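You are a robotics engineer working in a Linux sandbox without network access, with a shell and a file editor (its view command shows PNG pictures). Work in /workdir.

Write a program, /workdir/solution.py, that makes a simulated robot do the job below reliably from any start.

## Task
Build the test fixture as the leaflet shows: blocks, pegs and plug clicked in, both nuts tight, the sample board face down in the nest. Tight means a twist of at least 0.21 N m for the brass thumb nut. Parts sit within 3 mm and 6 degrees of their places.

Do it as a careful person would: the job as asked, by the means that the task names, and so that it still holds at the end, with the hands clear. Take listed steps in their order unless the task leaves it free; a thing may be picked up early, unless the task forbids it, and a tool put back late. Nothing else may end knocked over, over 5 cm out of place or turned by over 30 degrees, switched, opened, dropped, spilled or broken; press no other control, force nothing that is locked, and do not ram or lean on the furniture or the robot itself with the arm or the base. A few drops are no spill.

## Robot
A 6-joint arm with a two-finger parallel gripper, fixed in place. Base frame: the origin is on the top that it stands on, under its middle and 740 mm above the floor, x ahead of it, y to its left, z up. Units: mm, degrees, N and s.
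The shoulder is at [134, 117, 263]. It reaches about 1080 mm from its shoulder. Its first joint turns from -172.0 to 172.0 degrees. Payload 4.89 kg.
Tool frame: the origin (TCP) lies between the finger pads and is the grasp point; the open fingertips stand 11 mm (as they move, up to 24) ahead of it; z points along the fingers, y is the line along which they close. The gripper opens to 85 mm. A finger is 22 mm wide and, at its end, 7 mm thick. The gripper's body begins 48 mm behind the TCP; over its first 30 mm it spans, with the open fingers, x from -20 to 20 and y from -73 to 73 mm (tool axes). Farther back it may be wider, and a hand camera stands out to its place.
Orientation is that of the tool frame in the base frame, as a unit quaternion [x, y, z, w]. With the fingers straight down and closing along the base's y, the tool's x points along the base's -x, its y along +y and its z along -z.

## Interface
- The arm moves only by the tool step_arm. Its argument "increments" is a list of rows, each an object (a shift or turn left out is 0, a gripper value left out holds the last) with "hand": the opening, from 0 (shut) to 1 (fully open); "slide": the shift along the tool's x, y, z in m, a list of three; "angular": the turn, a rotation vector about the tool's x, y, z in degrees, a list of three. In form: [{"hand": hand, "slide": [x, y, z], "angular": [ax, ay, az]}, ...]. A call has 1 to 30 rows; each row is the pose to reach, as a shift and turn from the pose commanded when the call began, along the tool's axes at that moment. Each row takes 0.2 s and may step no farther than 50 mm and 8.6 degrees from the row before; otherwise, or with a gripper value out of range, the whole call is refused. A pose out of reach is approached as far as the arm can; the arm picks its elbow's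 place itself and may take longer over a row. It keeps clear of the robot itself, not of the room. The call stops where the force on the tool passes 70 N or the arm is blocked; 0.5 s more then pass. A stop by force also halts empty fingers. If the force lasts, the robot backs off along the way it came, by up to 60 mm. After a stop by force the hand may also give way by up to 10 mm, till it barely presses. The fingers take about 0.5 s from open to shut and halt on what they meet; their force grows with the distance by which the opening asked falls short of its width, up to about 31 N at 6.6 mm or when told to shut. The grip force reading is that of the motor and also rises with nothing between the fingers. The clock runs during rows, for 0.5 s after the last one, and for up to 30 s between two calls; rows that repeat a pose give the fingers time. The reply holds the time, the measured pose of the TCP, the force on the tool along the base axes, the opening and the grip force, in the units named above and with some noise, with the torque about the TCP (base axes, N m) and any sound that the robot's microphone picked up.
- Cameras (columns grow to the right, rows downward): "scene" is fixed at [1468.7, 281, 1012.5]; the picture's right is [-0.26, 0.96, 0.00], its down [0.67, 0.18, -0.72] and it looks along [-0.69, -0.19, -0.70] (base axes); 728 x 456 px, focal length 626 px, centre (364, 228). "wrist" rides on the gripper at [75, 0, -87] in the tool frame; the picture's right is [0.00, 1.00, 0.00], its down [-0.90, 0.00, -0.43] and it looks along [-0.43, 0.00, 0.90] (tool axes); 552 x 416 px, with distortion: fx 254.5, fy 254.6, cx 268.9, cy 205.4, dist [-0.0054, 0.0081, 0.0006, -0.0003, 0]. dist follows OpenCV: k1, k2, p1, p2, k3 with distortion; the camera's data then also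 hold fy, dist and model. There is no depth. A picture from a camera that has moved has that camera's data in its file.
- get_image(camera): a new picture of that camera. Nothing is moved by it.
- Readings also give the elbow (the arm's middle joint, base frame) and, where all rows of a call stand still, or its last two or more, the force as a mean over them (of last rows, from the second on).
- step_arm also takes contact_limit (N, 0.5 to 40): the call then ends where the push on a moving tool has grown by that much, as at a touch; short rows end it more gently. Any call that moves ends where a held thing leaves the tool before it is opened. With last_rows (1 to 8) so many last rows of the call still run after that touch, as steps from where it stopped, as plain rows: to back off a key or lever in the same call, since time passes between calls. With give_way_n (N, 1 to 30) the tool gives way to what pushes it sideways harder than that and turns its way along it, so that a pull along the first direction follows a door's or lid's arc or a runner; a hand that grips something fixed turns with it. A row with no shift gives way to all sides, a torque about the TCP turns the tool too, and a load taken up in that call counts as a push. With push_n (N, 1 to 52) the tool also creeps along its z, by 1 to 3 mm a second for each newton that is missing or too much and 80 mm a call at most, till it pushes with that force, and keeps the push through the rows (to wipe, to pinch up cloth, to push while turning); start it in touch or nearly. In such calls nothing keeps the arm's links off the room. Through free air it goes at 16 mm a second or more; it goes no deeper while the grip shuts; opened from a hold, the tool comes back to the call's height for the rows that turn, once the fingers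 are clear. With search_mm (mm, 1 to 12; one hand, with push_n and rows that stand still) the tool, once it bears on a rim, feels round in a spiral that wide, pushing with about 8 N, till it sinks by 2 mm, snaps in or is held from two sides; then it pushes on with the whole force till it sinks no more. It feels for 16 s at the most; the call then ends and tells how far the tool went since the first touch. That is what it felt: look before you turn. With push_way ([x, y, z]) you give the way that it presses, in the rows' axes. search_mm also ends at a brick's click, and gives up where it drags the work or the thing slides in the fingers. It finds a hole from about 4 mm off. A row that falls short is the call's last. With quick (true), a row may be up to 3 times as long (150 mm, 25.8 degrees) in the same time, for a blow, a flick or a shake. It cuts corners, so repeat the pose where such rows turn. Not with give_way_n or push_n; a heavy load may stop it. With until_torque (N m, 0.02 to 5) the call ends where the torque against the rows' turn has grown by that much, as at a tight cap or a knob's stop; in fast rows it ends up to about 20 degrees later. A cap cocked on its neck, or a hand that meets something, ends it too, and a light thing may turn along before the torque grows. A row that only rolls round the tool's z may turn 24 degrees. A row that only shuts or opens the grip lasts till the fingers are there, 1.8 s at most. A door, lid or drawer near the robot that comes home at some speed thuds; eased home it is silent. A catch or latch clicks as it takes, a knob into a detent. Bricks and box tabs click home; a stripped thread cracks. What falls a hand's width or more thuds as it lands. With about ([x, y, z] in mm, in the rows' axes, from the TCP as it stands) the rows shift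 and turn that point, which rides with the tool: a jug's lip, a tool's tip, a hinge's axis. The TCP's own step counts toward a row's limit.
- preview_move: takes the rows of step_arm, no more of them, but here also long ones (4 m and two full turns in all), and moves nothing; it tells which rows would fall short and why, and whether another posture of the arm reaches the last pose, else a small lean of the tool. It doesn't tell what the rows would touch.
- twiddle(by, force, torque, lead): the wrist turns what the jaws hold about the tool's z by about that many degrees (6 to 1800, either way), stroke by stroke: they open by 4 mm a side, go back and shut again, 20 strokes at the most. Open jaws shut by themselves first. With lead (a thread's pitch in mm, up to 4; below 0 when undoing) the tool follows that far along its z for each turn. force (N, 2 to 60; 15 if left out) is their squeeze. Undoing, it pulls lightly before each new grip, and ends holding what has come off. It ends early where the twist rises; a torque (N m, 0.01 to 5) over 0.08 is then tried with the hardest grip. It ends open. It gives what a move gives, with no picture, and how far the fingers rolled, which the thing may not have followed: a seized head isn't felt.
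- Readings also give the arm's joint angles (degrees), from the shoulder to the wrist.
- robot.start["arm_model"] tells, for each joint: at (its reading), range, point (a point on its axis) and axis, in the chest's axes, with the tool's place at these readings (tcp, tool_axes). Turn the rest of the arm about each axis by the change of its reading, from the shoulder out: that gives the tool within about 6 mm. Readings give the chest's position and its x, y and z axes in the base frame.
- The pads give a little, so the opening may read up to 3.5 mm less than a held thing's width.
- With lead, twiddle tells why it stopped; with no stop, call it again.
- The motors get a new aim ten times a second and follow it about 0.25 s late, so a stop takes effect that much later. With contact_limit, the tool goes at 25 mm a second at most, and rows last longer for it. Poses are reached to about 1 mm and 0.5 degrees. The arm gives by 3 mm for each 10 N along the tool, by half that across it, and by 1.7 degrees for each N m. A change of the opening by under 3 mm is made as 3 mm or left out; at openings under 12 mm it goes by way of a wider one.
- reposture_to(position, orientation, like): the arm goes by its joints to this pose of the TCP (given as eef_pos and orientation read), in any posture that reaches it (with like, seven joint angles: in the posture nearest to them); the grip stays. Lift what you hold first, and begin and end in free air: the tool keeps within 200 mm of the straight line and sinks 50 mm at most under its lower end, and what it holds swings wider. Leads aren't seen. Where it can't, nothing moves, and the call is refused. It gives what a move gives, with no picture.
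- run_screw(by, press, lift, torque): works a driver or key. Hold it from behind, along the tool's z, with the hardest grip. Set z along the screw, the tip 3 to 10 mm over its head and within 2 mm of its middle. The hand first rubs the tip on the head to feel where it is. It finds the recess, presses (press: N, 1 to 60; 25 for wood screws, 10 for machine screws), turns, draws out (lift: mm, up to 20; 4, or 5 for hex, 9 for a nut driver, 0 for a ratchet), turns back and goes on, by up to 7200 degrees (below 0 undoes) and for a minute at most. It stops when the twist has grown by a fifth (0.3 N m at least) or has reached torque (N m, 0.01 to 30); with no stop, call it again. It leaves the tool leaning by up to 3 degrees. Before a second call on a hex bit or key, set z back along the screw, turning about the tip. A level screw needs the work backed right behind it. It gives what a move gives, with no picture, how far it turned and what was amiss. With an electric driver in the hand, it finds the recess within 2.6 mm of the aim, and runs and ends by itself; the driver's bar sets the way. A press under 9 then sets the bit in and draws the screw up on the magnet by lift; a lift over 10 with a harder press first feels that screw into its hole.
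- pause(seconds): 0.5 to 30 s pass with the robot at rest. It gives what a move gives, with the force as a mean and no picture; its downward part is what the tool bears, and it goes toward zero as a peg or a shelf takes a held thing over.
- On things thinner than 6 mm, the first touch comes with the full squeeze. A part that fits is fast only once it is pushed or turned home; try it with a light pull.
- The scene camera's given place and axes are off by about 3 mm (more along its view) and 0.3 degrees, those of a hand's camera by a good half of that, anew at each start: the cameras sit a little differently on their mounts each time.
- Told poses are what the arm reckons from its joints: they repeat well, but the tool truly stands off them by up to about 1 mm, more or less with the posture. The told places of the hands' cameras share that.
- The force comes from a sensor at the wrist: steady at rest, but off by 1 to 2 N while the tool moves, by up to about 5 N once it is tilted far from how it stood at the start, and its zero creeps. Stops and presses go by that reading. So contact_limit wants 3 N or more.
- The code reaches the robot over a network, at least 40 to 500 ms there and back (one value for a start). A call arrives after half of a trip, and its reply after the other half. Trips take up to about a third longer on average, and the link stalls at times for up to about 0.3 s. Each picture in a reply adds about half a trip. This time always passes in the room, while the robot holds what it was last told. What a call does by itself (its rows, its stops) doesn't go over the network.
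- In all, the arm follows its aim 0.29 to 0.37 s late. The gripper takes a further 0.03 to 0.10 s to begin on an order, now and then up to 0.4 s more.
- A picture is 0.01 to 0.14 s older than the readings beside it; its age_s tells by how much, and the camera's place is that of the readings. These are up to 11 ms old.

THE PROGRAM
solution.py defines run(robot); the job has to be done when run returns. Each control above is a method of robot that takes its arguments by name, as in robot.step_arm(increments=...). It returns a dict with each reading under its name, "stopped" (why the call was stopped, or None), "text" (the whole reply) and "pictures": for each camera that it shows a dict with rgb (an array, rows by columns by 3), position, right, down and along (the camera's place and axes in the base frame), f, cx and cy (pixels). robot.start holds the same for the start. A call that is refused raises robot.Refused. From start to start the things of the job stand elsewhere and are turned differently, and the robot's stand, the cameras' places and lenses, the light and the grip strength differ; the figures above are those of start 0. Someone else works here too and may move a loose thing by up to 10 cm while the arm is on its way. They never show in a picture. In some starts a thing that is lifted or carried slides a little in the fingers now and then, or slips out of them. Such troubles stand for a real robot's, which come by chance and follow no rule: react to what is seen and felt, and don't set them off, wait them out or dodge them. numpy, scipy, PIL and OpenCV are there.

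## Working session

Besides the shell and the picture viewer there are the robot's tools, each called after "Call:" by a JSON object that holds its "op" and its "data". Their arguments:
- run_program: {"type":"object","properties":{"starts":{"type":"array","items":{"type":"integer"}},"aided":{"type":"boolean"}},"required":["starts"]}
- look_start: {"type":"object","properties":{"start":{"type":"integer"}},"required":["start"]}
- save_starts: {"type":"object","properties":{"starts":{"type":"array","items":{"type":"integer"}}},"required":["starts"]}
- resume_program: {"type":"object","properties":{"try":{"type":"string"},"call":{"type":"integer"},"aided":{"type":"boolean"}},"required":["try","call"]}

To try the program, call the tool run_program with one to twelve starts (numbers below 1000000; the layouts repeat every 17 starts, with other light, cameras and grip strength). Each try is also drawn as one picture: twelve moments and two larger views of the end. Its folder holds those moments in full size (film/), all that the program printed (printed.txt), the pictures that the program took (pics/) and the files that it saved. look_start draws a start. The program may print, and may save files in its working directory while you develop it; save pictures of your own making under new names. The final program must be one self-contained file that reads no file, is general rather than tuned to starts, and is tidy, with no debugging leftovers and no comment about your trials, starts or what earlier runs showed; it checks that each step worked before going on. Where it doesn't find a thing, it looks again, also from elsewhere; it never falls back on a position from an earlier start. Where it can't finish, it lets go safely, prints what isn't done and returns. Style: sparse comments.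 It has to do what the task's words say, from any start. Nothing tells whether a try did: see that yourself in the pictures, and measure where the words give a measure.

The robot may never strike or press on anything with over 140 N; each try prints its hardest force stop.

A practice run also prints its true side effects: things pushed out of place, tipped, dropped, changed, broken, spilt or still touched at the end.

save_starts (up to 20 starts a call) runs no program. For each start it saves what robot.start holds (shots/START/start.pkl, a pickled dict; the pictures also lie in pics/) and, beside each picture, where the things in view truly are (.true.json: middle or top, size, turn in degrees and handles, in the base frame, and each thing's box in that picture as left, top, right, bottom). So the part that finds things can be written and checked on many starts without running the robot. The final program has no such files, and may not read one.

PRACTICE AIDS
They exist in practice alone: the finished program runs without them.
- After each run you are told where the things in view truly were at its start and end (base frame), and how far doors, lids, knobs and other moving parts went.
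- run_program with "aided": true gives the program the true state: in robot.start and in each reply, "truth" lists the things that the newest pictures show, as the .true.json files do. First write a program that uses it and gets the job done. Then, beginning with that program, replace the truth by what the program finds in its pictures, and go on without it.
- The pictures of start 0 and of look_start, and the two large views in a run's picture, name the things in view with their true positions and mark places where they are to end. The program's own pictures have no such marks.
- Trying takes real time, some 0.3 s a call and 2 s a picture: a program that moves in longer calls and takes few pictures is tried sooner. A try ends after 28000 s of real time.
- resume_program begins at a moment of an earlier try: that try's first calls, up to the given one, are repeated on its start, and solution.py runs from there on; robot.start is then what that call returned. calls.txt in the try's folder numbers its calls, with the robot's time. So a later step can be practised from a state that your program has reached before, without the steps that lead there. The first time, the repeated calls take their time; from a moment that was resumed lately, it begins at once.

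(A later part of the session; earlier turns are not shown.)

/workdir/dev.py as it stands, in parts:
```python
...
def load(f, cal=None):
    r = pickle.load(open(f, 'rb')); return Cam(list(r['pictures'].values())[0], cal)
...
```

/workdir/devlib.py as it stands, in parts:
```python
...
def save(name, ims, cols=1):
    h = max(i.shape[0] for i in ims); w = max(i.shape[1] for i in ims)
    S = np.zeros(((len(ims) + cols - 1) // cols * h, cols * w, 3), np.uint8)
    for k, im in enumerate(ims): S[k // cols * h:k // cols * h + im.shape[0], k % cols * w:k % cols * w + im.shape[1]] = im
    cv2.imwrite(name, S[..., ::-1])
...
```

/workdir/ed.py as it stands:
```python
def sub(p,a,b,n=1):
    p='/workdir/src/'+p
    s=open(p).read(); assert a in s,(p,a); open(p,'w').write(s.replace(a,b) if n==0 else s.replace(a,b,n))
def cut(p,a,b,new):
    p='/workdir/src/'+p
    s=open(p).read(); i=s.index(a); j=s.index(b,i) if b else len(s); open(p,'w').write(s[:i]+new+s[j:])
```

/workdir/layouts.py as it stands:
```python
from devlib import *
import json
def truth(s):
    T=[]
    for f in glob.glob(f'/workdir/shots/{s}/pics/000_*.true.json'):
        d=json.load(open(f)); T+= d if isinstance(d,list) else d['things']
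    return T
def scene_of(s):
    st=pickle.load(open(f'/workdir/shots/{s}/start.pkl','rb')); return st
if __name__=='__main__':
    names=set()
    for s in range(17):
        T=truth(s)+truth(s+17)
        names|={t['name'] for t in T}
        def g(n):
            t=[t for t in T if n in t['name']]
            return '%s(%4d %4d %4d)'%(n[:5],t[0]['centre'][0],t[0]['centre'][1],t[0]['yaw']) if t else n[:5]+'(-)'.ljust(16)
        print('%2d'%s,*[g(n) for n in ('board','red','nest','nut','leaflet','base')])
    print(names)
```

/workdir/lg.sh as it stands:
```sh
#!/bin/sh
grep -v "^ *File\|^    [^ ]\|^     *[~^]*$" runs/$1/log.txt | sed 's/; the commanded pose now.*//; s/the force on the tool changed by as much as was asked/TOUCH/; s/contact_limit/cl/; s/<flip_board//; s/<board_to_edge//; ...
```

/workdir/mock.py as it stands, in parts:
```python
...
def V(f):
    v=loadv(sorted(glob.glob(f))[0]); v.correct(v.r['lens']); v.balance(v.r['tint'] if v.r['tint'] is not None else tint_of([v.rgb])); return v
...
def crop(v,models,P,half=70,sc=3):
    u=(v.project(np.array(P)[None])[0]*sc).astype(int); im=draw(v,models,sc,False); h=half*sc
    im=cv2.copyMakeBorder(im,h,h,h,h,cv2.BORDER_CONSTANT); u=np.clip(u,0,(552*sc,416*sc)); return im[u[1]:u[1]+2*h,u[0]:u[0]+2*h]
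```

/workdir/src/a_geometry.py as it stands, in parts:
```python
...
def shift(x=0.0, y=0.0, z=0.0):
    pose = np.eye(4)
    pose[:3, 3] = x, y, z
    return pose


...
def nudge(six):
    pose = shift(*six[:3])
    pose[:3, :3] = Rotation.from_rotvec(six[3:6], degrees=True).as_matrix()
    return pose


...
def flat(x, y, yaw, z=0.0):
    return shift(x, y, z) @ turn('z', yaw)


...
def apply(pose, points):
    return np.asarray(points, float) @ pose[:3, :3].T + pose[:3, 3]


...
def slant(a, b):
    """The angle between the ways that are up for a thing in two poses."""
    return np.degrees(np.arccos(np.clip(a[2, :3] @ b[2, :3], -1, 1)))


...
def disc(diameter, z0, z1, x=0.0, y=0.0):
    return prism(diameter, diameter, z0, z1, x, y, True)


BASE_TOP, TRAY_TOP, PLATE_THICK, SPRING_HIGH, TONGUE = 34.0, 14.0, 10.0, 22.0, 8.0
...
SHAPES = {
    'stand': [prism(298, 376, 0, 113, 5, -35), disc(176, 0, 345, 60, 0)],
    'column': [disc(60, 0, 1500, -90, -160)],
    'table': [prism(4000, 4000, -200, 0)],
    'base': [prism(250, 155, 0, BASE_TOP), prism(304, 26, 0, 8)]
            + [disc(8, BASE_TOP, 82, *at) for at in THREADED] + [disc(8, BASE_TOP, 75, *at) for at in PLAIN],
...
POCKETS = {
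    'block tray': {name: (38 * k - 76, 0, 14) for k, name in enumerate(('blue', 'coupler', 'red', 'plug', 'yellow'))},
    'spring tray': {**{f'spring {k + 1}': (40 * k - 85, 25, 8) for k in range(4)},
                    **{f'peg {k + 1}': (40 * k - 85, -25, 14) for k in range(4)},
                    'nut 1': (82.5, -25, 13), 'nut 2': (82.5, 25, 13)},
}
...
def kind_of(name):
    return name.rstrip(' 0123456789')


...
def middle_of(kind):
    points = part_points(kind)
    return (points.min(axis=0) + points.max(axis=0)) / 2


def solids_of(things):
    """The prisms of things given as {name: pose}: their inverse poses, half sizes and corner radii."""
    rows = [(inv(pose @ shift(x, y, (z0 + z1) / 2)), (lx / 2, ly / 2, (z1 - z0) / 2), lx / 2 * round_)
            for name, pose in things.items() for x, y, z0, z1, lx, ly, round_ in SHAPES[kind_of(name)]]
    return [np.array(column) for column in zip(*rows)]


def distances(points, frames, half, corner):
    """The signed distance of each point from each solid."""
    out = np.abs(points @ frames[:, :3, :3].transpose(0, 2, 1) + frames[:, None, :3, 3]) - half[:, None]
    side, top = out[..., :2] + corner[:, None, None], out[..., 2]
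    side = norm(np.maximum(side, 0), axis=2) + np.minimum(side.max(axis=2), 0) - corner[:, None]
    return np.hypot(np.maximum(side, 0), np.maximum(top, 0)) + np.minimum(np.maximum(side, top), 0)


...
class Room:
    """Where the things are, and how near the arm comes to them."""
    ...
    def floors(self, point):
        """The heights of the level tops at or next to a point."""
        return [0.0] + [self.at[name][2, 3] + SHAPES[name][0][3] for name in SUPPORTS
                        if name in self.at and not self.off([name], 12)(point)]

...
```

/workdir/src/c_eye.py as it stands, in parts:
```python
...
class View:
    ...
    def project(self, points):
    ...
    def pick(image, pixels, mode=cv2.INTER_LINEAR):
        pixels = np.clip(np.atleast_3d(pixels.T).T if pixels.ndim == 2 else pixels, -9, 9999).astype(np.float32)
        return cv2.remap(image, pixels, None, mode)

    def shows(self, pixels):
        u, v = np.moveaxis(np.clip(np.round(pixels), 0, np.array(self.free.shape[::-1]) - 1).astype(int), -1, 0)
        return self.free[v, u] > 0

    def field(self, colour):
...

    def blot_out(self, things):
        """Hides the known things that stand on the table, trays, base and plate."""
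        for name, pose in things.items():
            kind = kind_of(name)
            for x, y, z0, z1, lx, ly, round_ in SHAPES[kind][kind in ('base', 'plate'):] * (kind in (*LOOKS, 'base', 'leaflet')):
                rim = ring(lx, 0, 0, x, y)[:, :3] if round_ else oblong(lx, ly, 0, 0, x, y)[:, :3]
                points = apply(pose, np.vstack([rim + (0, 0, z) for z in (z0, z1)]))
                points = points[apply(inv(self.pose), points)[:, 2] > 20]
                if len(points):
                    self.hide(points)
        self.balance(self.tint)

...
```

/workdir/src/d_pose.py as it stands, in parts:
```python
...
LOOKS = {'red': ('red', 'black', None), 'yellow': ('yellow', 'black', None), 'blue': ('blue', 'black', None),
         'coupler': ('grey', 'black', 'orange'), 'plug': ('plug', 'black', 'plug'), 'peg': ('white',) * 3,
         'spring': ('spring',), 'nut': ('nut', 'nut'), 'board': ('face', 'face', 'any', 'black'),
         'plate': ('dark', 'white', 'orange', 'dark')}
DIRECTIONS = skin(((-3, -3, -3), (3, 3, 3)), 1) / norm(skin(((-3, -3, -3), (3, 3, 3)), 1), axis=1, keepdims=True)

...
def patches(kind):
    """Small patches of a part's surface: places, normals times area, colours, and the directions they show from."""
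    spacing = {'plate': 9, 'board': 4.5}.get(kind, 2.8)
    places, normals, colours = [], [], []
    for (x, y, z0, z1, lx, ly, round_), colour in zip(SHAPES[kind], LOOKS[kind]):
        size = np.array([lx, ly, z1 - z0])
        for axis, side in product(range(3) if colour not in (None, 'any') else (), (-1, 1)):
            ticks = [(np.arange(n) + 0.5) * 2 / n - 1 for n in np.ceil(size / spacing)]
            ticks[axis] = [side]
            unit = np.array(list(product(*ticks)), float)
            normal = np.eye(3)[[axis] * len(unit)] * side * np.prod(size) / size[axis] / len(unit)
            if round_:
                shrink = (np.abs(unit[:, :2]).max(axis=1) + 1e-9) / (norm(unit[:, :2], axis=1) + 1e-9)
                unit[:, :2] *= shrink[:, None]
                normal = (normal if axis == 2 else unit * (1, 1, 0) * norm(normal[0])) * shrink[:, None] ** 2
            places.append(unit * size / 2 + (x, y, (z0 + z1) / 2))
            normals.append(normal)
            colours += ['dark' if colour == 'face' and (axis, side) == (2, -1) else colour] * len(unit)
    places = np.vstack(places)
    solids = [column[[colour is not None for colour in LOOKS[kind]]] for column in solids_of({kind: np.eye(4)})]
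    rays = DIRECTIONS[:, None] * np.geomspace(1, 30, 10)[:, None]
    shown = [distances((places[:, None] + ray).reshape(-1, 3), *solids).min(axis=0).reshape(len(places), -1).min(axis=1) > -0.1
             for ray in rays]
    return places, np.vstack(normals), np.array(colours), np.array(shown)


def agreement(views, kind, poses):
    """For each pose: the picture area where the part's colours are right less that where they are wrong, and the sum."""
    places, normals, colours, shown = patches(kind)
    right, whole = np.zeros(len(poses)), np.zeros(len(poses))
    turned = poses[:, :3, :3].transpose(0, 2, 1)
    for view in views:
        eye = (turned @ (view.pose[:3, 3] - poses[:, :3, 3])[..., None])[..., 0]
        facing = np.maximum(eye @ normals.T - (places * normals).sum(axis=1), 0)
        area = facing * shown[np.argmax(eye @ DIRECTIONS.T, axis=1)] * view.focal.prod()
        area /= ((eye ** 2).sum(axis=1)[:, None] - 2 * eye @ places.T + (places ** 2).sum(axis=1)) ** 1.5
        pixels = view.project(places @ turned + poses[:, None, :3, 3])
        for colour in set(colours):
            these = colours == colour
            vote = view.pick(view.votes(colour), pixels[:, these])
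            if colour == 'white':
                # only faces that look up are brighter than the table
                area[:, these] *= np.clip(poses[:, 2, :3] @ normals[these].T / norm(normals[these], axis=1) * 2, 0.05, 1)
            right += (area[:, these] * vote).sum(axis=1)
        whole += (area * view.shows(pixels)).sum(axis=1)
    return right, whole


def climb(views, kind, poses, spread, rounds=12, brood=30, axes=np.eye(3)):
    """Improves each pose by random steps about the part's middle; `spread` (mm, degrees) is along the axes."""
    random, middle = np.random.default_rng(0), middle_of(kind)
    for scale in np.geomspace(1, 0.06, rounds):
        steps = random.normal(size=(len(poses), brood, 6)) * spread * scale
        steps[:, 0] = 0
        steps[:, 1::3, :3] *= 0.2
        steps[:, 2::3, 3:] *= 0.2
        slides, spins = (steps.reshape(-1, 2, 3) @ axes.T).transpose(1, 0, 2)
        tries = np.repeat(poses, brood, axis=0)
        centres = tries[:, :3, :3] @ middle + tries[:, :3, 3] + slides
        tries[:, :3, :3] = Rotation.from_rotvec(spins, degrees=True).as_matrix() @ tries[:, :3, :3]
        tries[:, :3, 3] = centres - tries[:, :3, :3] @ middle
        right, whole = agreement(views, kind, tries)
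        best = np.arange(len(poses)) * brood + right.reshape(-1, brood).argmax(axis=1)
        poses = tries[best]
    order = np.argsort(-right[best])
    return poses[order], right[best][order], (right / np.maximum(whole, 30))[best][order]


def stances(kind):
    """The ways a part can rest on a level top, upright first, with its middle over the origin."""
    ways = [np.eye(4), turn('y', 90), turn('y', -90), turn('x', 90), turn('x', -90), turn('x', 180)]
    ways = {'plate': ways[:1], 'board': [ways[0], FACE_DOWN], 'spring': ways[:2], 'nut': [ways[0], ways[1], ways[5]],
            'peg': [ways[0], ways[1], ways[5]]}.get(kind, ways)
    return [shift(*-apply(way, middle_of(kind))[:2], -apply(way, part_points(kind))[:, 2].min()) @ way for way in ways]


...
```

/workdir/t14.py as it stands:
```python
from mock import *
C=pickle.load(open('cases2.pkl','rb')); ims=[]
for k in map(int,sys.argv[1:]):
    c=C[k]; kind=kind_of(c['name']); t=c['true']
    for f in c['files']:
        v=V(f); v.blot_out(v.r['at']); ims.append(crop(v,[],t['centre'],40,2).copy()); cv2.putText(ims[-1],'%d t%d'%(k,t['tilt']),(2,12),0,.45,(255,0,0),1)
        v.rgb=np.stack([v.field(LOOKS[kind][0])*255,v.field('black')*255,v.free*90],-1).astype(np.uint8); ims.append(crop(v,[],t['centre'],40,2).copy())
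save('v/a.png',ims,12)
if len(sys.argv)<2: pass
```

View /workdir/v/a.png

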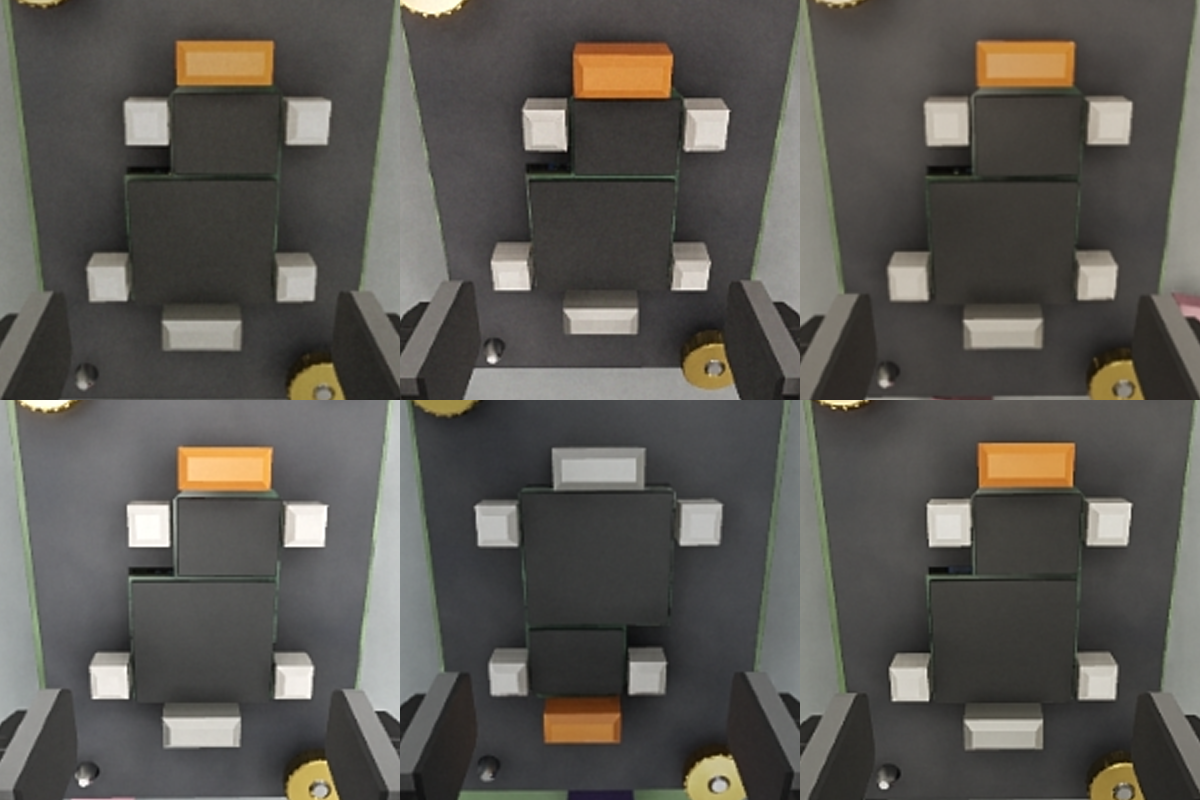

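```bash
cd /workdir && python t14.py 0 4 8 12 15 28 30 32 36 38 41 43
```

```text
(no output)
```

View /workdir/v/a.png

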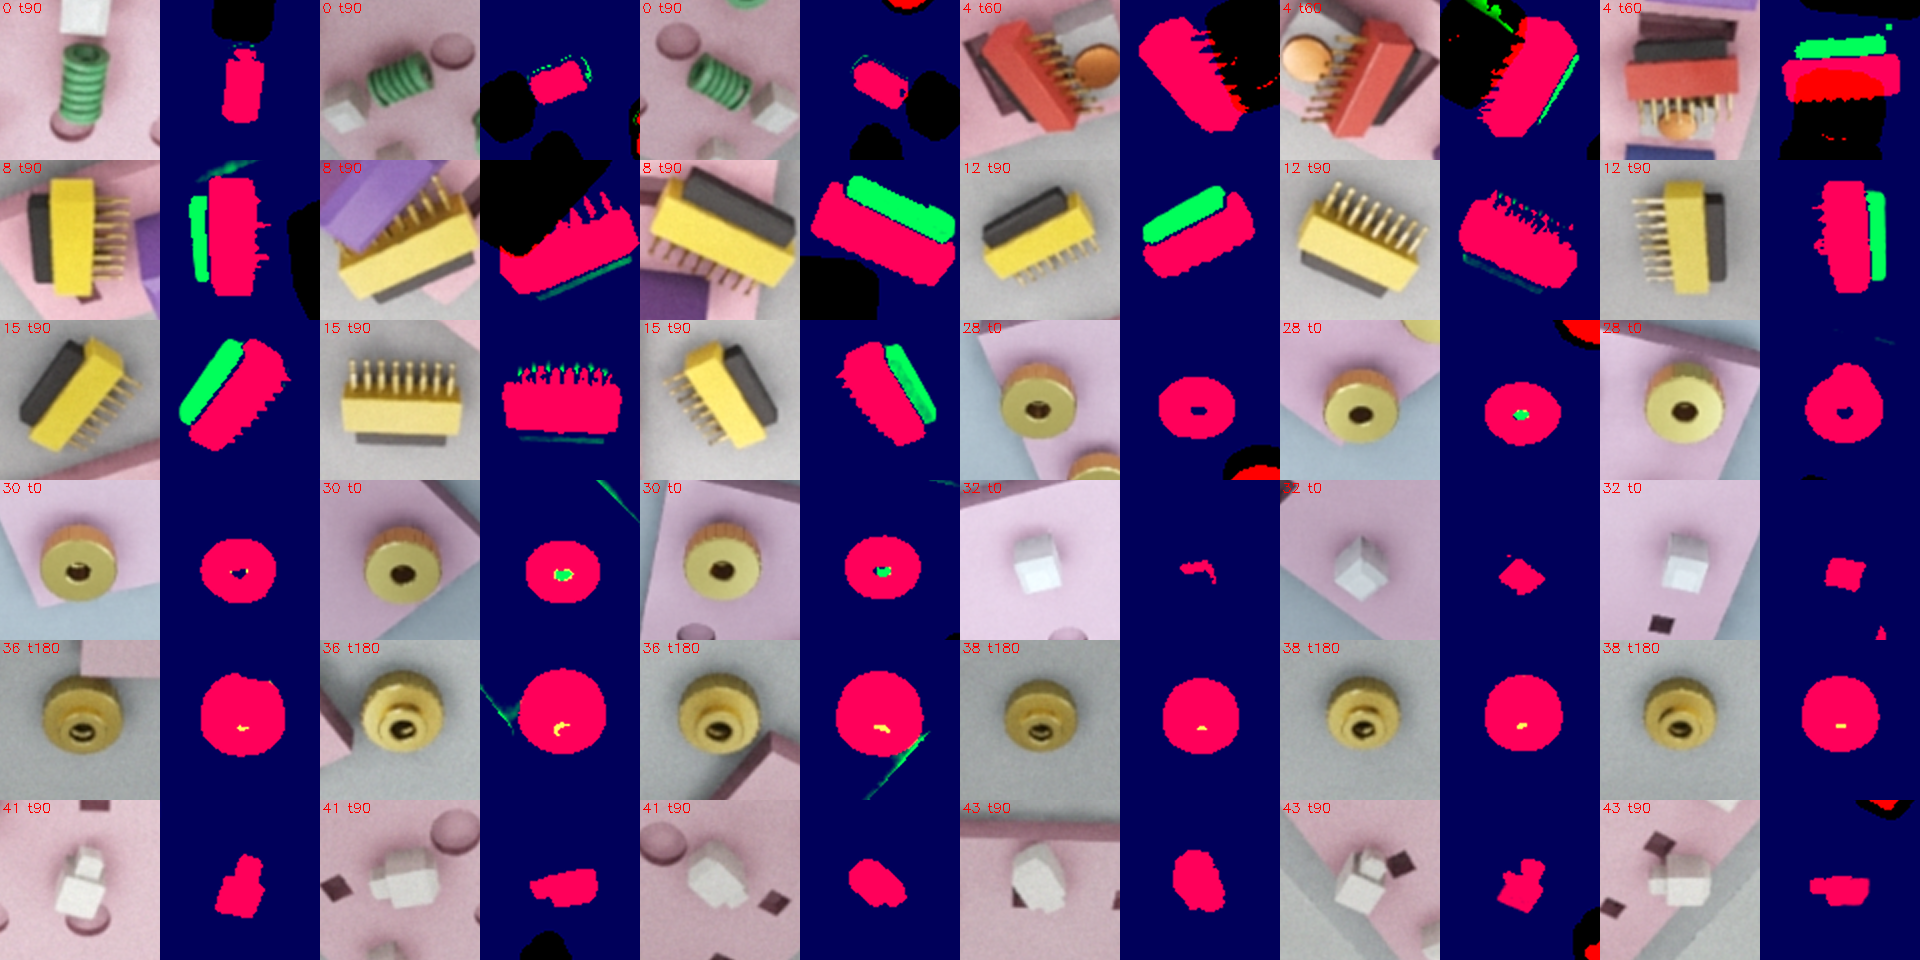

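```bash
cd /workdir && cat ed.py && cat drops.py | head -20 && cp -r src src_bak27 && python - <<'E'
from ed import *
sub('c_eye', '''    def blot_out(self, things):''', '''    def grain(self):
        """Where edges run and which way, as the cosine and sine of twice their angle."""
        if 'grain' not in self.fields:
            smooth = cv2.GaussianBlur(self.smooth, (0, 0), 0.6)
            gx, gy = (cv2.Sobel(smooth, cv2.CV_32F, k, 1 - k, scale=1 / 8) for k in (1, 0))
            xx, yy, xy = (gx * gx).sum(axis=2), (gy * gy).sum(axis=2), (gx * gy).sum(axis=2)
            gain = self.free / (cv2.dilate(xx + yy, np.ones((5, 5))) + G0)
            self.fields['grain'] = cv2.GaussianBlur(np.dstack([(yy - xx) * gain, -2 * xy * gain]), (0, 0), 0.7)
        return self.fields['grain']

    def blot_out(self, things):''')
E
git status 2>/dev/null | head -1; grep -n "grain" src/c_eye.py | head
```

```text
def sub(p,a,b,n=1):
    p='/workdir/src/'+p
    s=open(p).read(); assert a in s,(p,a); open(p,'w').write(s.replace(a,b) if n==0 else s.replace(a,b,n))
def cut(p,a,b,new):
    p='/workdir/src/'+p
    s=open(p).read(); i=s.index(a); j=s.index(b,i) if b else len(s); open(p,'w').write(s[:i]+new+s[j:])
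from mock import *
TRUE={'red':'red probe','yellow':'yellow probe','blue':'blue probe','coupler':'coupler','plate':'nest plate','board':'sample board','spring':'green spring','peg':'guide peg','nut':'thumb nut','plug':'plug'}
def cases(pat='runs/024_start*'):
    out=[]
    for d in sorted(glob.glob(pat)):
        fs=sorted(glob.glob(d+'/*.pkl')); groups={}
        for k,f in enumerate(fs):
            if 'drop_view' in f: groups.setdefault(f.split('_')[-1][:-4],[]).append(k)
        for name,ks in groups.items():
            R=[pickle.load(open(fs[k],'rb')) for k in ks]; full=R[0]['held']; kind=kind_of(full)
            before=[pickle.load(open(f,'rb')) for f in fs[max(0,ks[0]-3):ks[0]] if 'take' in f and name in f]
            if not before: continue
            old=[t for t in before[-1]['truth'] if TRUE[kind] in t['name']]; P=before[-1]['tool']@before[-1]['in_hand']
            keep=[t['centre'] for t in old if norm(np.array(t['centre'][:2])-P[:2,3])>9]
            new=[t for r in R for t in r['truth'] if TRUE[kind] in t['name'] and all(norm(np.subtract(t['centre'],c))>3 for c in keep) and norm(np.array(t['centre'][:2])-P[:2,3])<200]
            if new: out.append(dict(run=d,name=full,files=[fs[k] for k in ks],true=min(new,key=lambda t:norm(np.array(t['centre'][:2])-P[:2,3])),origin=P))
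    return out
if __name__=='__main__':
    C=cases(); pickle.dump(C,open('cases.pkl','wb')); ims=[]
    C.sort(key=lambda c:kind_of(c['name']))Traceback (most recent call last):
  File "<stdin>", line 2, in <module>
  File "/workdir/ed.py", line 3, in sub
    s=open(p).read(); assert a in s,(p,a); open(p,'w').write(s.replace(a,b) if n==0 else s.replace(a,b,n))
      ~~~~^^^
FileNotFoundError: [Errno 2] No such file or directory: '/workdir/src/c_eye'
```

```bash
cd /workdir && python - <<'E'
from ed import *
sub('c_eye.py', '''    def blot_out(self, things):''', '''    def grain(self):
        """Where edges run and which way, as the cosine and sine of twice their angle."""
        if 'grain' not in self.fields:
            smooth = cv2.GaussianBlur(self.smooth, (0, 0), 0.6)
            gx, gy = (cv2.Sobel(smooth, cv2.CV_32F, k, 1 - k, scale=1 / 8) for k in (1, 0))
            xx, yy, xy = (gx * gx).sum(axis=2), (gy * gy).sum(axis=2), (gx * gy).sum(axis=2)
            gain = self.free / (cv2.dilate(xx + yy, np.ones((5, 5))) + G0)
            self.fields['grain'] = cv2.GaussianBlur(np.dstack([(yy - xx) * gain, -2 * xy * gain]), (0, 0), 0.7)
        return self.fields['grain']

    def blot_out(self, things):''')
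cut('d_pose.py', '''    places = np.vstack(places)
    solids''', 'def agreement', '''    places = np.vstack(places)
    return places, np.vstack(normals), np.array(colours), shown_from(kind, places)


@lru_cache(maxsize=None)
def creases(kind):
    """Short pieces of a part's edges: their middles, their spans, and the directions they show from."""
    spacing, pieces = {'plate': 9, 'board': 4.5}.get(kind, 3), []
    for x, y, z0, z1, lx, ly, round_ in [solid for solid, colour in zip(SHAPES[kind], LOOKS[kind]) if colour] + BORES.get(kind, []):
        angle = np.linspace(0, 2 * np.pi, 17) if round_ else np.pi * np.arange(1, 10, 2) / 4
        rim = np.c_[np.cos(angle), np.sin(angle)] * (lx, ly) / (2 if round_ else 2 ** 0.5) + (x, y)
        low, high = (np.c_[rim, np.full(len(rim), z)] for z in (z0, z1))
        for a, b in [*zip(low, low[1:]), *zip(high, high[1:]), *zip(low[1:], high[1:] if not round_ else ())]:
            count = int(np.ceil(norm(b - a) / spacing))
            pieces += [(a + (b - a) * (k + 0.5) / count, (b - a) / count) for k in range(count)]
    places, spans = np.array(pieces).transpose(1, 0, 2)
    return places, spans, shown_from(kind, places)


def shown_from(kind, places):
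    solids = [column[[colour is not None for colour in LOOKS[kind]]] for column in solids_of({kind: np.eye(4)})]
    rays = DIRECTIONS[:, None] * np.geomspace(1, 30, 10)[:, None]
    return np.array([distances((places[:, None] + ray).reshape(-1, 3), *solids).min(axis=0).reshape(len(places), -1).min(axis=1)
                     for ray in rays]) > -0.1


def edge_agreement(views, kind, poses):
    """For each pose: the length of the part's edges that the pictures show, and the length that they should."""
    places, spans, shown = creases(kind)
    right, whole = np.zeros(len(poses)), np.zeros(len(poses))
    turned = poses[:, :3, :3].transpose(0, 2, 1)
    for view in views:
        eye = (turned @ (view.pose[:3, 3] - poses[:, :3, 3])[..., None])[..., 0]
        pixels = view.project(places @ turned + poses[:, None, :3, 3])
        du, dv = np.moveaxis(view.project((places + spans) @ turned + poses[:, None, :3, 3]) - pixels, -1, 0)
        length, seen = np.hypot(du, dv) + 1e-6, shown[np.argmax(eye @ DIRECTIONS.T, axis=1)]
        cosine, sine = np.moveaxis(view.pick(view.grain(), pixels), -1, 0)
        right += (seen * ((du * du - dv * dv) * cosine + 2 * du * dv * sine) / length).sum(axis=1)
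        whole += (seen * length * view.shows(pixels)).sum(axis=1)
    return right, whole


''')
sub('d_pose.py', "DIRECTIONS = ", "BORES = {'nut': [disc(8, 0, 15)], 'spring': [disc(9.5, 0, SPRING_HIGH)]}\nG0, WE, E0 = 12, 4, 0.0\nDIRECTIONS = ")
sub('d_pose.py', '''        right, whole = agreement(views, kind, tries)
        best = np.arange(len(poses)) * brood + right.reshape(-1, brood).argmax(axis=1)
        poses = tries[best]
    order = np.argsort(-right[best])
    return poses[order], right[best][order], (right / np.maximum(whole, 30))[best][order]
''', '''        right, whole = agreement(views, kind, tries)
        edge, length = edge_agreement(views, kind, tries)
        score = right + WE * (edge - E0 * length)
        best = np.arange(len(poses)) * brood + score.reshape(-1, brood).argmax(axis=1)
        poses = tries[best]
    order = np.argsort(-score[best])
    return poses[order], score[best][order], np.c_[right / np.maximum(whole, 30), edge / np.maximum(length, 30)][best][order]
''')
E
cat > t20.py <<'E'
from mock import *
import multiprocessing as mp
import devlib
def wire(kind,P):
    p,s,sh=creases(kind); return apply(P,p)
def wirev(kind,P,v):
    p,s,sh=creases(kind); eye=apply(inv(P),v.pose[:3,3]); return apply(P,p[sh[np.argmax(DIRECTIONS@eye)]])
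def search(views,kind,poses,spread):
    poses = poses[np.argsort(-agreement(views, kind, poses)[0])[:150]]
    for count, scale, rounds, brood in ((150, 1, 5, 8), (24, 0.6, 8, 14), (4, 0.3, 10, 30)):
        poses, score, quality = climb(views, kind, poses[:count], np.array(spread) * scale, rounds, brood)
    return poses, score[0], quality[0]
def one(kc):
    k,c=kc; kind=kind_of(c['name']); t=c['true']; vs=[V(f) for f in c['files']]; t0=time.time()
    at={n:p for n,p in vs[0].r['at'].items() if n!=c['name']}
    for v in vs: v.blot_out(at)
    point=np.array(t['centre'])+np.random.default_rng(k).normal(size=3)*2
    rm=Room(); rm.at=at
    seats=[at[tr]@shift(*POCKETS[tr][c['name']]) for tr in POCKETS if c['name'] in POCKETS[tr]]; seats=[s for s in seats if norm(s[:2,3]-point[:2])<25]
    resting = [flat(*point[:2], yaw, floor) @ way for floor in rm.floors(point) for way in stances(kind) for yaw in range(0, 360, 15)]
    R=search(vs,kind,np.array(resting+seats),(5,5,0,0,0,10))
    spins = np.array([nudge(np.r_[0, 0, 0, spin]) for spin in Rotation.random(500, random_state=0).as_rotvec(degrees=True)])
    L=search(vs,kind,np.r_[R[0], shift(*point) @ spins @ shift(*-middle_of(kind))], (4, 4, 4, 15, 15, 15))
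    f=lambda X:'e%4.1f t%3.0f q%.2f/%.2f'%(norm(apply(X[0][0],middle_of(kind))-t['centre']),slant(X[0][0],np.eye(4)),*X[2])
    ims=[crop(vs[0],[wirev(kind,X[0][0],vs[0])],t['centre'],40,2).copy() for X in (R,L)]; cv2.putText(ims[0],'%d t%d'%(k,t['tilt']),(2,12),0,.45,(255,0,0),1)
    return '%2d %-8s t%3d | R %s | L %s | %.2f %s'%(k,c['name'],t['tilt'],f(R),f(L),R[1]/L[1],'BAD'*int(abs(slant(L[0][0],np.eye(4))-t['tilt'])>10)),ims
if __name__=='__main__':
    C=list(enumerate(pickle.load(open(os.environ.get('C','cases2.pkl'),'rb'))))
    if sys.argv[1:]: C=[c for c in C if str(c[0]) in sys.argv[1:] or kind_of(c[1]['name']) in sys.argv[1:]]
    R=mp.Pool(2).map(one,C,1); print('\n'.join(r[0] for r in R)); save('v/a.png',[i for r in R for i in r[1]],12)
E
export OMP_NUM_THREADS=1 OPENBLAS_NUM_THREADS=1; time python t20.py
```

```text
 0 spring 2 t 90 | R e 1.1 t 90 q0.43/0.44 | L e 1.1 t 90 q0.43/0.44 | 0.99 
 1 peg 2    t  0 | R e 0.8 t  0 q0.67/0.28 | L e 1.0 t  1 q0.67/0.29 | 0.98 
 2 spring 2 t  0 | R e 0.6 t  0 q0.97/0.45 | L e 0.6 t  1 q0.97/0.45 | 1.00 
 3 spring 3 t 90 | R e 1.1 t 90 q0.41/0.39 | L e 0.9 t 87 q0.41/0.40 | 0.98 
 4 red      t 60 | R e 6.6 t  0 q0.70/0.17 | L e 1.1 t 54 q0.74/0.36 | 0.66 
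 5 red      t 90 | R e 1.1 t 90 q0.60/0.41 | L e 1.0 t 88 q0.60/0.41 | 1.00 
 6 red      t 90 | R e 1.2 t 90 q0.61/0.38 | L e 1.6 t 95 q0.62/0.42 | 0.98 
 7 red      t  0 | R e 1.2 t  0 q0.67/0.47 | L e 1.4 t  0 q0.68/0.46 | 0.99 
 8 yellow   t 90 | R e 1.2 t 90 q0.59/0.46 | L e 1.1 t 87 q0.64/0.46 | 0.97 
 9 yellow   t 90 | R e 1.1 t 90 q0.37/0.42 | L e 1.1 t 87 q0.38/0.43 | 0.98 
10 yellow   t 90 | R e 0.7 t 90 q0.59/0.45 | L e 0.7 t 89 q0.59/0.45 | 1.00 
11 yellow   t 90 | R e 1.0 t 90 q0.66/0.40 | L e 0.8 t 84 q0.73/0.42 | 0.95 
12 yellow   t 90 | R e 0.8 t 90 q0.65/0.44 | L e 0.7 t 88 q0.66/0.45 | 0.99 
13 yellow   t 90 | R e 0.6 t 90 q0.65/0.40 | L e 0.4 t 85 q0.67/0.40 | 0.98 
14 yellow   t 90 | R e 1.2 t 90 q0.34/0.42 | L e 1.1 t 88 q0.34/0.43 | 0.98 
15 yellow   t 90 | R e 1.3 t 90 q0.65/0.40 | L e 1.2 t 85 q0.73/0.41 | 0.95 
16 yellow   t 90 | R e 1.0 t 90 q0.34/0.43 | L e 1.1 t 88 q0.35/0.43 | 0.98 
17 yellow   t 90 | R e 1.1 t 90 q0.64/0.40 | L e 1.0 t 85 q0.72/0.42 | 0.94 
18 yellow   t 90 | R e 0.9 t 90 q0.46/0.42 | L e 0.8 t 87 q0.47/0.43 | 0.98 
19 board    t  0 | R e 0.9 t  0 q0.60/0.25 | L e 1.0 t  3 q0.62/0.26 | 0.96 
20 board    t  0 | R e 1.3 t  0 q0.66/0.31 | L e 1.6 t  1 q0.66/0.31 | 0.99 
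21 spring 1 t 90 | R e 1.1 t 90 q0.71/0.41 | L e 1.1 t 94 q0.71/0.43 | 0.99 
22 spring 1 t 90 | R e 0.9 t 90 q0.98/0.41 | L e 0.7 t 89 q0.98/0.42 | 1.00 
23 spring 1 t  0 | R e 1.0 t  0 q0.98/0.46 | L e 1.0 t  0 q0.98/0.46 | 1.00 
24 spring 3 t 90 | R e 1.8 t 90 q0.71/0.48 | L e 1.9 t 92 q0.71/0.48 | 0.99 
25 spring 3 t  0 | R e 1.4 t  0 q0.98/0.47 | L e 1.5 t  0 q0.98/0.47 | 1.00 
26 spring 4 t180 | R e 1.3 t  0 q0.80/0.51 | L e 1.2 t  0 q0.80/0.50 | 1.00 BAD
27 plate    t  0 | R e 1.2 t  0 q0.82/0.41 | L e 1.2 t  0 q0.82/0.41 | 1.00 
28 nut 1    t  0 | R e 1.3 t  0 q0.60/0.59 | L e 1.3 t  1 q0.60/0.59 | 1.00 
29 nut 1    t  0 | R e 1.0 t  0 q0.98/0.57 | L e 1.3 t  1 q0.98/0.59 | 0.99 
30 nut 2    t  0 | R e 1.0 t  0 q0.54/0.59 | L e 1.0 t  1 q0.54/0.59 | 1.00 
31 nut 2    t  0 | R e 1.0 t  0 q0.98/0.58 | L e 1.3 t  1 q0.98/0.61 | 0.99 
32 peg 4    t  0 | R e 1.9 t  0 q0.19/0.25 | L e 2.1 t  2 q0.24/0.27 | 0.93 
33 board    t  0 | R e 1.3 t  0 q0.70/0.29 | L e 1.3 t  0 q0.70/0.29 | 1.00 
34 spring 4 t 90 | R e 0.9 t 90 q0.61/0.32 | L e 0.7 t 86 q0.61/0.36 | 0.97 
35 spring 4 t  0 | R e 0.7 t  0 q0.98/0.41 | L e 1.1 t  1 q0.98/0.44 | 0.98 
36 nut 2    t180 | R e 1.3 t180 q0.97/0.35 | L e 2.2 t179 q0.97/0.44 | 0.95 
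37 nut 2    t180 | R e 0.7 t180 q0.98/0.37 | L e 1.9 t179 q0.97/0.47 | 0.95 
38 nut 2    t180 | R e 1.0 t180 q0.98/0.37 | L e 2.1 t180 q0.97/0.45 | 0.95 
39 nut 2    t 90 | R e 0.4 t 90 q0.97/0.33 | L e 0.7 t 92 q0.97/0.41 | 0.98 
40 nut 2    t  0 | R e 0.6 t  0 q0.98/0.48 | L e 1.8 t  1 q0.98/0.59 | 0.95 
41 peg 2    t 90 | R e 0.8 t 90 q0.78/0.21 | L e 1.6 t 92 q0.85/0.22 | 0.88 
42 peg 2    t  0 | R e 0.7 t  0 q0.72/0.26 | L e 1.3 t  1 q0.77/0.30 | 0.89 
43 peg 3    t 90 | R e 1.1 t 90 q0.75/0.20 | L e 1.7 t 89 q0.81/0.23 | 0.91 
44 peg 3    t 90 | R e 0.9 t 90 q0.75/0.21 | L e 1.4 t 90 q0.79/0.27 | 0.93 
45 peg 3    t  0 | R e 0.7 t  0 q0.71/0.25 | L e 1.4 t  1 q0.76/0.29 | 0.89 
real	3m1.592s
user	5m36.925s
sys	0m10.514s
```

```bash
cd /workdir && export OMP_NUM_THREADS=1 OPENBLAS_NUM_THREADS=1; cat > t21.py <<'E'
from t20 import *
C=pickle.load(open('cases2.pkl','rb'))
def two(k):
    c=C[k]; kind=kind_of(c['name']); t=c['true']; vs=[V(f) for f in c['files']]
    at={n:p for n,p in vs[0].r['at'].items() if n!=c['name']}
    for v in vs: v.blot_out(at)
    point=np.array(t['centre']); rm=Room(); rm.at=at
    resting = [flat(*point[:2], yaw, floor) @ way for floor in rm.floors(point) for way in stances(kind) for yaw in range(0, 360, 15)]
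    seats=[at[tr]@shift(*POCKETS[tr][c['name']]) for tr in POCKETS if c['name'] in POCKETS[tr]]; seats=[s for s in seats if norm(s[:2,3]-point[:2])<25]
    R=search(vs,kind,np.array(resting+seats),(5,5,0,0,0,10)); ims=[]
    for v in vs[:2]:
        ims+= [crop(v,[],t['centre'],24,6).copy(),crop(v,[wirev(kind,R[0][0],v)],t['centre'],24,6).copy()]
    return ims
if __name__=='__main__': save('v/a.png',[i for r in mp.Pool(2).map(two,list(map(int,sys.argv[1:]))) for i in r],4)
E
python t21.py 42 43 40
```

```text
(no output)
```

View /workdir/v/a.png

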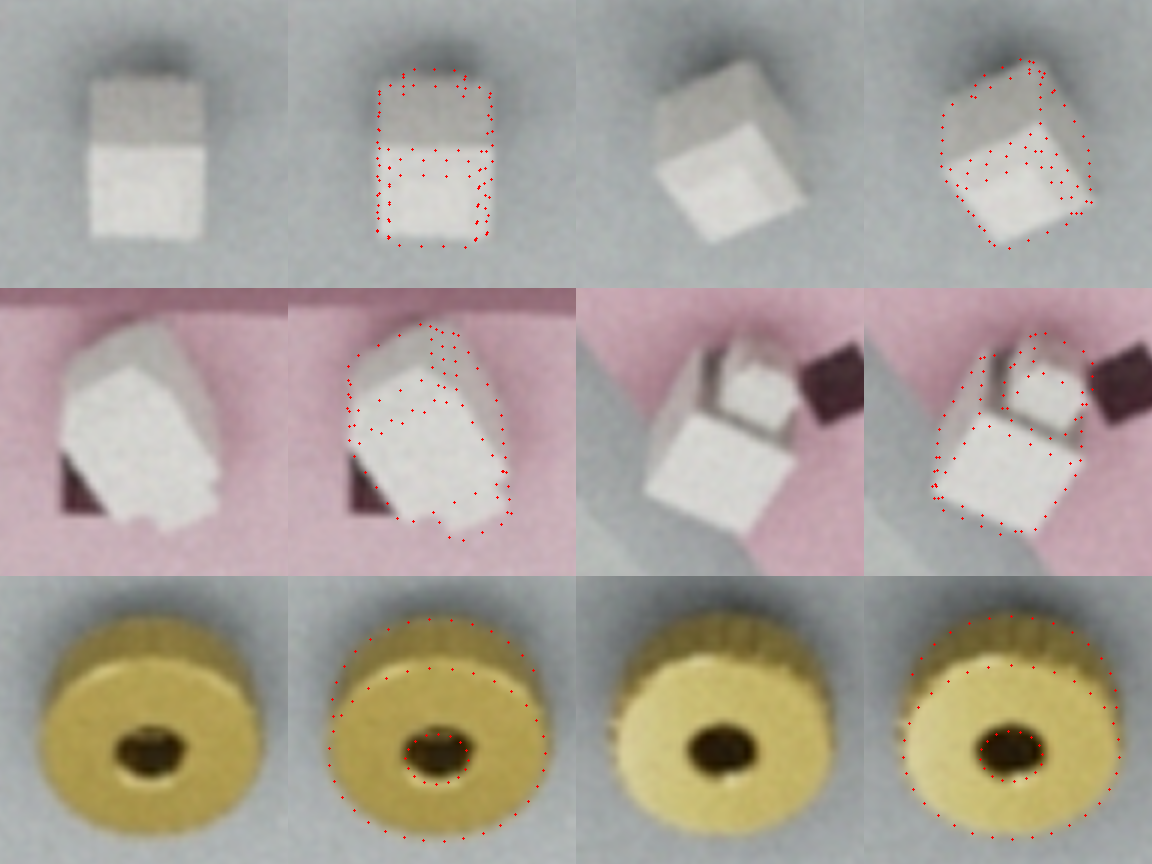

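```bash
cd /workdir && export OMP_NUM_THREADS=1 OPENBLAS_NUM_THREADS=1; ./lg.sh 027_start4 170 | sed -n '/^36[0-9] /,/^39[5-9] /p' | grep -v "^ *fit\|agree" | head -60
```

```text
360 t919 travel<carry<click_in 5  [458.1,22.1,124.4] F [0.1,-0.4,0.4] tq [0.07,0.01,-0.01] o 14.0 g 26.8 
361 PIC 050_click_in_peg2 HELD peg 2 off(tool) [-1.16  0.67 -1.  ] tilt 1/1 yaw -135.0/-135
362 t922 settle<click_in 3 {'cl': 10} [458.1,22.8,108.9] F [-0.5,-0.4,0.8] tq [0.07,-0.06,0.0] o 14.0 g 26.5 
363 t923 settle<click_in 2  [458.2,22.9,107.9] F [0.0,-0.2,0.5] tq [0.04,0.0,0.01] o 14.0 g 26.7 
364 t934 push<click_in 3 {'push_n': 30,'search_mm': 3} [457.2,23.7,95.1] F [0.7,-0.1,1.7] tq [0.04,0.05,0.04] o 14.0 g 26.6 the tool went since the first touch: [-1.0,1.0
365 t936 click_in 5  [457.1,23.7,120.0] F [-0.3,-0.2,0.0] tq [0.02,-0.03,-0.02] o 14.0 g 26.8 
366 t938 travel<carry<click_in 4  [457.7,23.1,122.3] F [-0.5,-0.3,0.1] tq [0.05,-0.06,-0.01] o 14.0 g 26.8 
367 PIC 051_click_in_peg2 HELD peg 2 off(tool) [-1.16  0.84 -1.1 ] tilt 0/0 yaw -135.0/-135
368 t940 settle<click_in 3 {'cl': 10} [458.1,23.5,107.1] F [-0.5,-0.3,0.7] tq [0.04,-0.06,0.0] o 14.0 g 27.4 
369 t951 push<click_in 3 {'push_n': 36,'search_mm': 5} [457.8,23.4,95.0] F [0.5,-0.1,2.3] tq [0.02,0.04,0.01] o 14.0 g 27.2 the tool went since the first touch: [-0.2,0.1
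370 t953 click_in 5  [457.7,23.3,119.8] F [-0.1,0.4,0.4] tq [-0.05,-0.01,-0.02] o 14.0 g 26.3 
371 t954 travel<carry<click_in 4  [458.1,22.7,122.1] F [-0.1,-0.3,0.2] tq [0.05,-0.01,-0.01] o 14.0 g 26.8 
372 PIC 052_click_in_peg2 HELD peg 2 off(tool) [-1.3   0.04 -1.3 ] tilt 0/0 yaw -135.0/-135
373 t957 settle<click_in 3 {'cl': 10} [458.2,22.7,107.0] F [-0.4,-0.1,0.2] tq [0.03,-0.05,0.0] o 14.0 g 26.5 
374 t970 push<click_in 3 {'push_n': 42,'search_mm': 7} [458.5,23.0,94.4] F [1.2,-0.1,2.5] tq [-0.02,0.05,0.01] o 14.0 g 26.9 the tool went since the first touch: [0.1,0.5
375 t972 click_in 6  [458.7,23.5,118.9] F [-0.2,0.4,0.3] tq [-0.05,-0.04,-0.02] o 14.0 g 26.7 
TROUBLE Trouble ('the peg 2 did not click in',) click_in
376 t976 travel<carry<set_down<put_aside 11  [480.0,-101.7,64.5] F [-0.6,-0.1,0.6] tq [0.02,-0.08,-0.01] o 14.0 g 27.1 
377 PIC 053_set_down_peg2 HELD peg 2 off(tool) [-1.06  0.56 -0.9 ] tilt 1/0 yaw -135.0/-135
378 t978 set_down<put_aside 5 {'cl': 6} [480.0,-101.9,44.2] F [-0.5,-0.5,0.7] tq [0.06,-0.08,0.0] o 14.0 g 26.9 
379 t981 set_down<put_aside 10 {'cl': 4} [479.8,-101.8,33.3] F [-0.3,-0.4,1.3] tq [0.03,-0.09,0.0] o 14.0 g 26.6 stopped in row 9: TOUCH
380 t982 so<let_go<set_down<put_aside 1  [479.7,-101.8,33.3] F [-0.1,-0.4,0.3] tq [0.05,-0.03,0.0] o 24.0 g 0.0 
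381 t984 back_off<let_go<set_down<put_aside 6  [480.1,-101.8,103.3] F [-0.7,-0.1,-0.4] tq [0.02,-0.09,-0.02] o 24.0 g 0.0 
382 t992 travel<look<look_round<locate 28  [490.5,-110.9,125.8] F [-1.0,0.2,0.5] tq [-0.04,-0.17,-0.05] o 0.0 g 21.9 
383 t993 travel<look<look_round<locate 2  [490.5,-110.9,125.7] F [-0.9,0.6,0.0] tq [-0.07,-0.14,-0.02] o 0.0 g 21.9 
384 PIC 054_look_ 
385 t1000 travel<look<look_round<locate 23  [466.1,-104.8,126.2] F [-0.4,-0.1,0.3] tq [0.01,-0.01,0.03] o 0.0 g 21.4 
386 PIC 055_look_ 
387 t1006 travel<look<look_round<locate 25  [484.0,-86.7,125.5] F [1.1,-0.8,0.3] tq [0.11,0.13,-0.09] o 0.0 g 21.4 
388 PIC 056_look_ 
389 t1014 travel<look<look_round<locate 28  [522.1,-16.8,96.8] F [-0.4,0.2,0.4] tq [-0.05,-0.09,-0.01] o 0.0 g 21.4 
390 t1018 travel<look<look_round<locate 11  [537.3,7.3,103.6] F [-1.4,0.2,0.2] tq [-0.03,-0.21,-0.05] o 0.0 g 21.5 
391 PIC 057_look_ 
392 t1024 travel<look<look_round<locate 21  [532.8,8.8,103.7] F [-0.2,-0.2,0.3] tq [0.04,0.0,0.02] o 0.0 g 21.5 
393 PIC 058_look_ 
394 t1030 travel<look<look_round<locate 23  [536.3,11.2,103.9] F [0.9,-0.8,0.3] tq [0.12,0.12,-0.08] o 0.0 g 21.3 
395 PIC 059_look_ 
```

```bash
cd /workdir && export OMP_NUM_THREADS=1 OPENBLAS_NUM_THREADS=1; grep "push<click_in" runs/027_start4/log.txt | sed 's/ F .* o / o /' | cut -c1-330 | tail -12; cat > t19.py <<'E'
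from mock import *
ims=[]
for n in (55,57,58):
    v=V(f'runs/027_start4/{n:03d}_*.pkl'); ims.append(v.rgb.copy())
for n in (55,57,58):
    v=V(f'runs/027_start4/{n:03d}_*.pkl'); v.blot_out(v.r['at']); ims.append(np.stack([v.field('white')*255,v.field('white')*255,v.free*90],-1).astype(np.uint8))
save('v/a.png',ims,3)
E
python t19.py
```

```text
64 t179 push<click_in 3 {'push_n': 30, 'search_mm': 3} [432.8, 50.7, 56.2] o 44.0 g 26.0 the tool went since the first touch: [0.0, 0.3, -7.9]; heard: snap; stopped in row 3: it sank and bears again, or is held from two sides; the commanded pose is now the measured one
76 t209 push<click_in 3 {'push_n': 30, 'search_mm': 3} [445.5, 63.4, 56.4] o 44.0 g 26.8 the tool went since the first touch: [0.1, 0.2, -8.9]; heard: snap; stopped in row 3: it sank and bears again, or is held from two sides; the commanded pose is now the measured one
88 t243 push<click_in 3 {'push_n': 30, 'search_mm': 3} [457.4, 76.0, 56.6] o 44.0 g 25.7 the tool went since the first touch: [-0.1, 0.3, -7.6]; heard: snap; stopped in row 3: it sank and bears again, or is held from two sides; the commanded pose is now the measured one
100 t274 push<click_in 3 {'push_n': 30, 'search_mm': 3} [478.0, 84.2, 58.0] o 32.0 g 25.8 the tool went since the first touch: [-0.3, 0.2, -9.1]; heard: snap; stopped in row 3: it sank and bears again, or is held from two sides; the commanded pose is now the measured one
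348 t889 push<click_in 3 {'push_n': 30, 'push_way': [-0.13779899816031116, 3.0520911767032408e-33, 0.9904602142973814], 'search_mm': 3} [401.7, 78.0, 93.9] o 14.0 g 26.7 the tool went since the first touch: [-0.5, -0.2, -6.2]; heard: snap; stopped in row 3: it sank and bears again, or is held from two sides; the commanded pose i
364 t934 push<click_in 3 {'push_n': 30, 'search_mm': 3} [457.2, 23.7, 95.1] o 14.0 g 26.6 the tool went since the first touch: [-1.0, 1.0, -4.4]; stopped in row 3: it sank and bears again, or is held from two sides; the commanded pose is now the measured one
369 t951 push<click_in 3 {'push_n': 36, 'search_mm': 5} [457.8, 23.4, 95.0] o 14.0 g 27.2 the tool went since the first touch: [-0.2, 0.1, -4.6]; stopped in row 3: it sank and bears again, or is held from two sides; the commanded pose is now the measured one
374 t970 push<click_in 3 {'push_n': 42, 'search_mm': 7} [458.5, 23.0, 94.4] o 14.0 g 26.9 the tool went since the first touch: [0.1, 0.5, -4.9]; stopped in row 3: it sank and bears again, or is held from two sides; the commanded pose is now the measured one
475 t1318 push<click_in 3 {'push_n': 30, 'push_way': [0.27764233813562084, 4.795784172768977e-33, 0.9606845122487327], 'search_mm': 3} [462.0, 30.1, 94.8] o 14.0 g 27.0 the tool went since the first touch: [0.4, 0.7, -7.2]; heard: snap; stopped in row 3: it sank and bears again, or is held from two sides; the commanded pose is n
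492 t1357 push<click_in 3 {'push_n': 30, 'search_mm': 3} [459.1, 104.0, 92.5] o 14.0 g 27.1 the tool went since the first touch: [-0.2, 0.1, -6.3]; heard: snap; stopped in row 3: it sank and bears again, or is held from two sides; the commanded pose is now the measured one
506 t1392 push<click_in 3 {'push_n': 30, 'search_mm': 3} [497.7, 67.0, 92.7] o 14.0 g 26.4 the tool went since the first touch: [-1.7, 0.9, -7.5]; heard: snap; stopped in row 3: it sank and bears again, or is held from two sides; the commanded pose is now the measured one
521 t1428 push<click_in 3 {'push_n': 30, 'search_mm': 3} [541.1, 159.2, 65.8] o 34.0 g 26.6 the tool went since the first touch: [0.0, 0.3, -8.1]; heard: snap; stopped in row 3: it sank and bears again, or is held from two sides; the commanded pose is now the measured one
```

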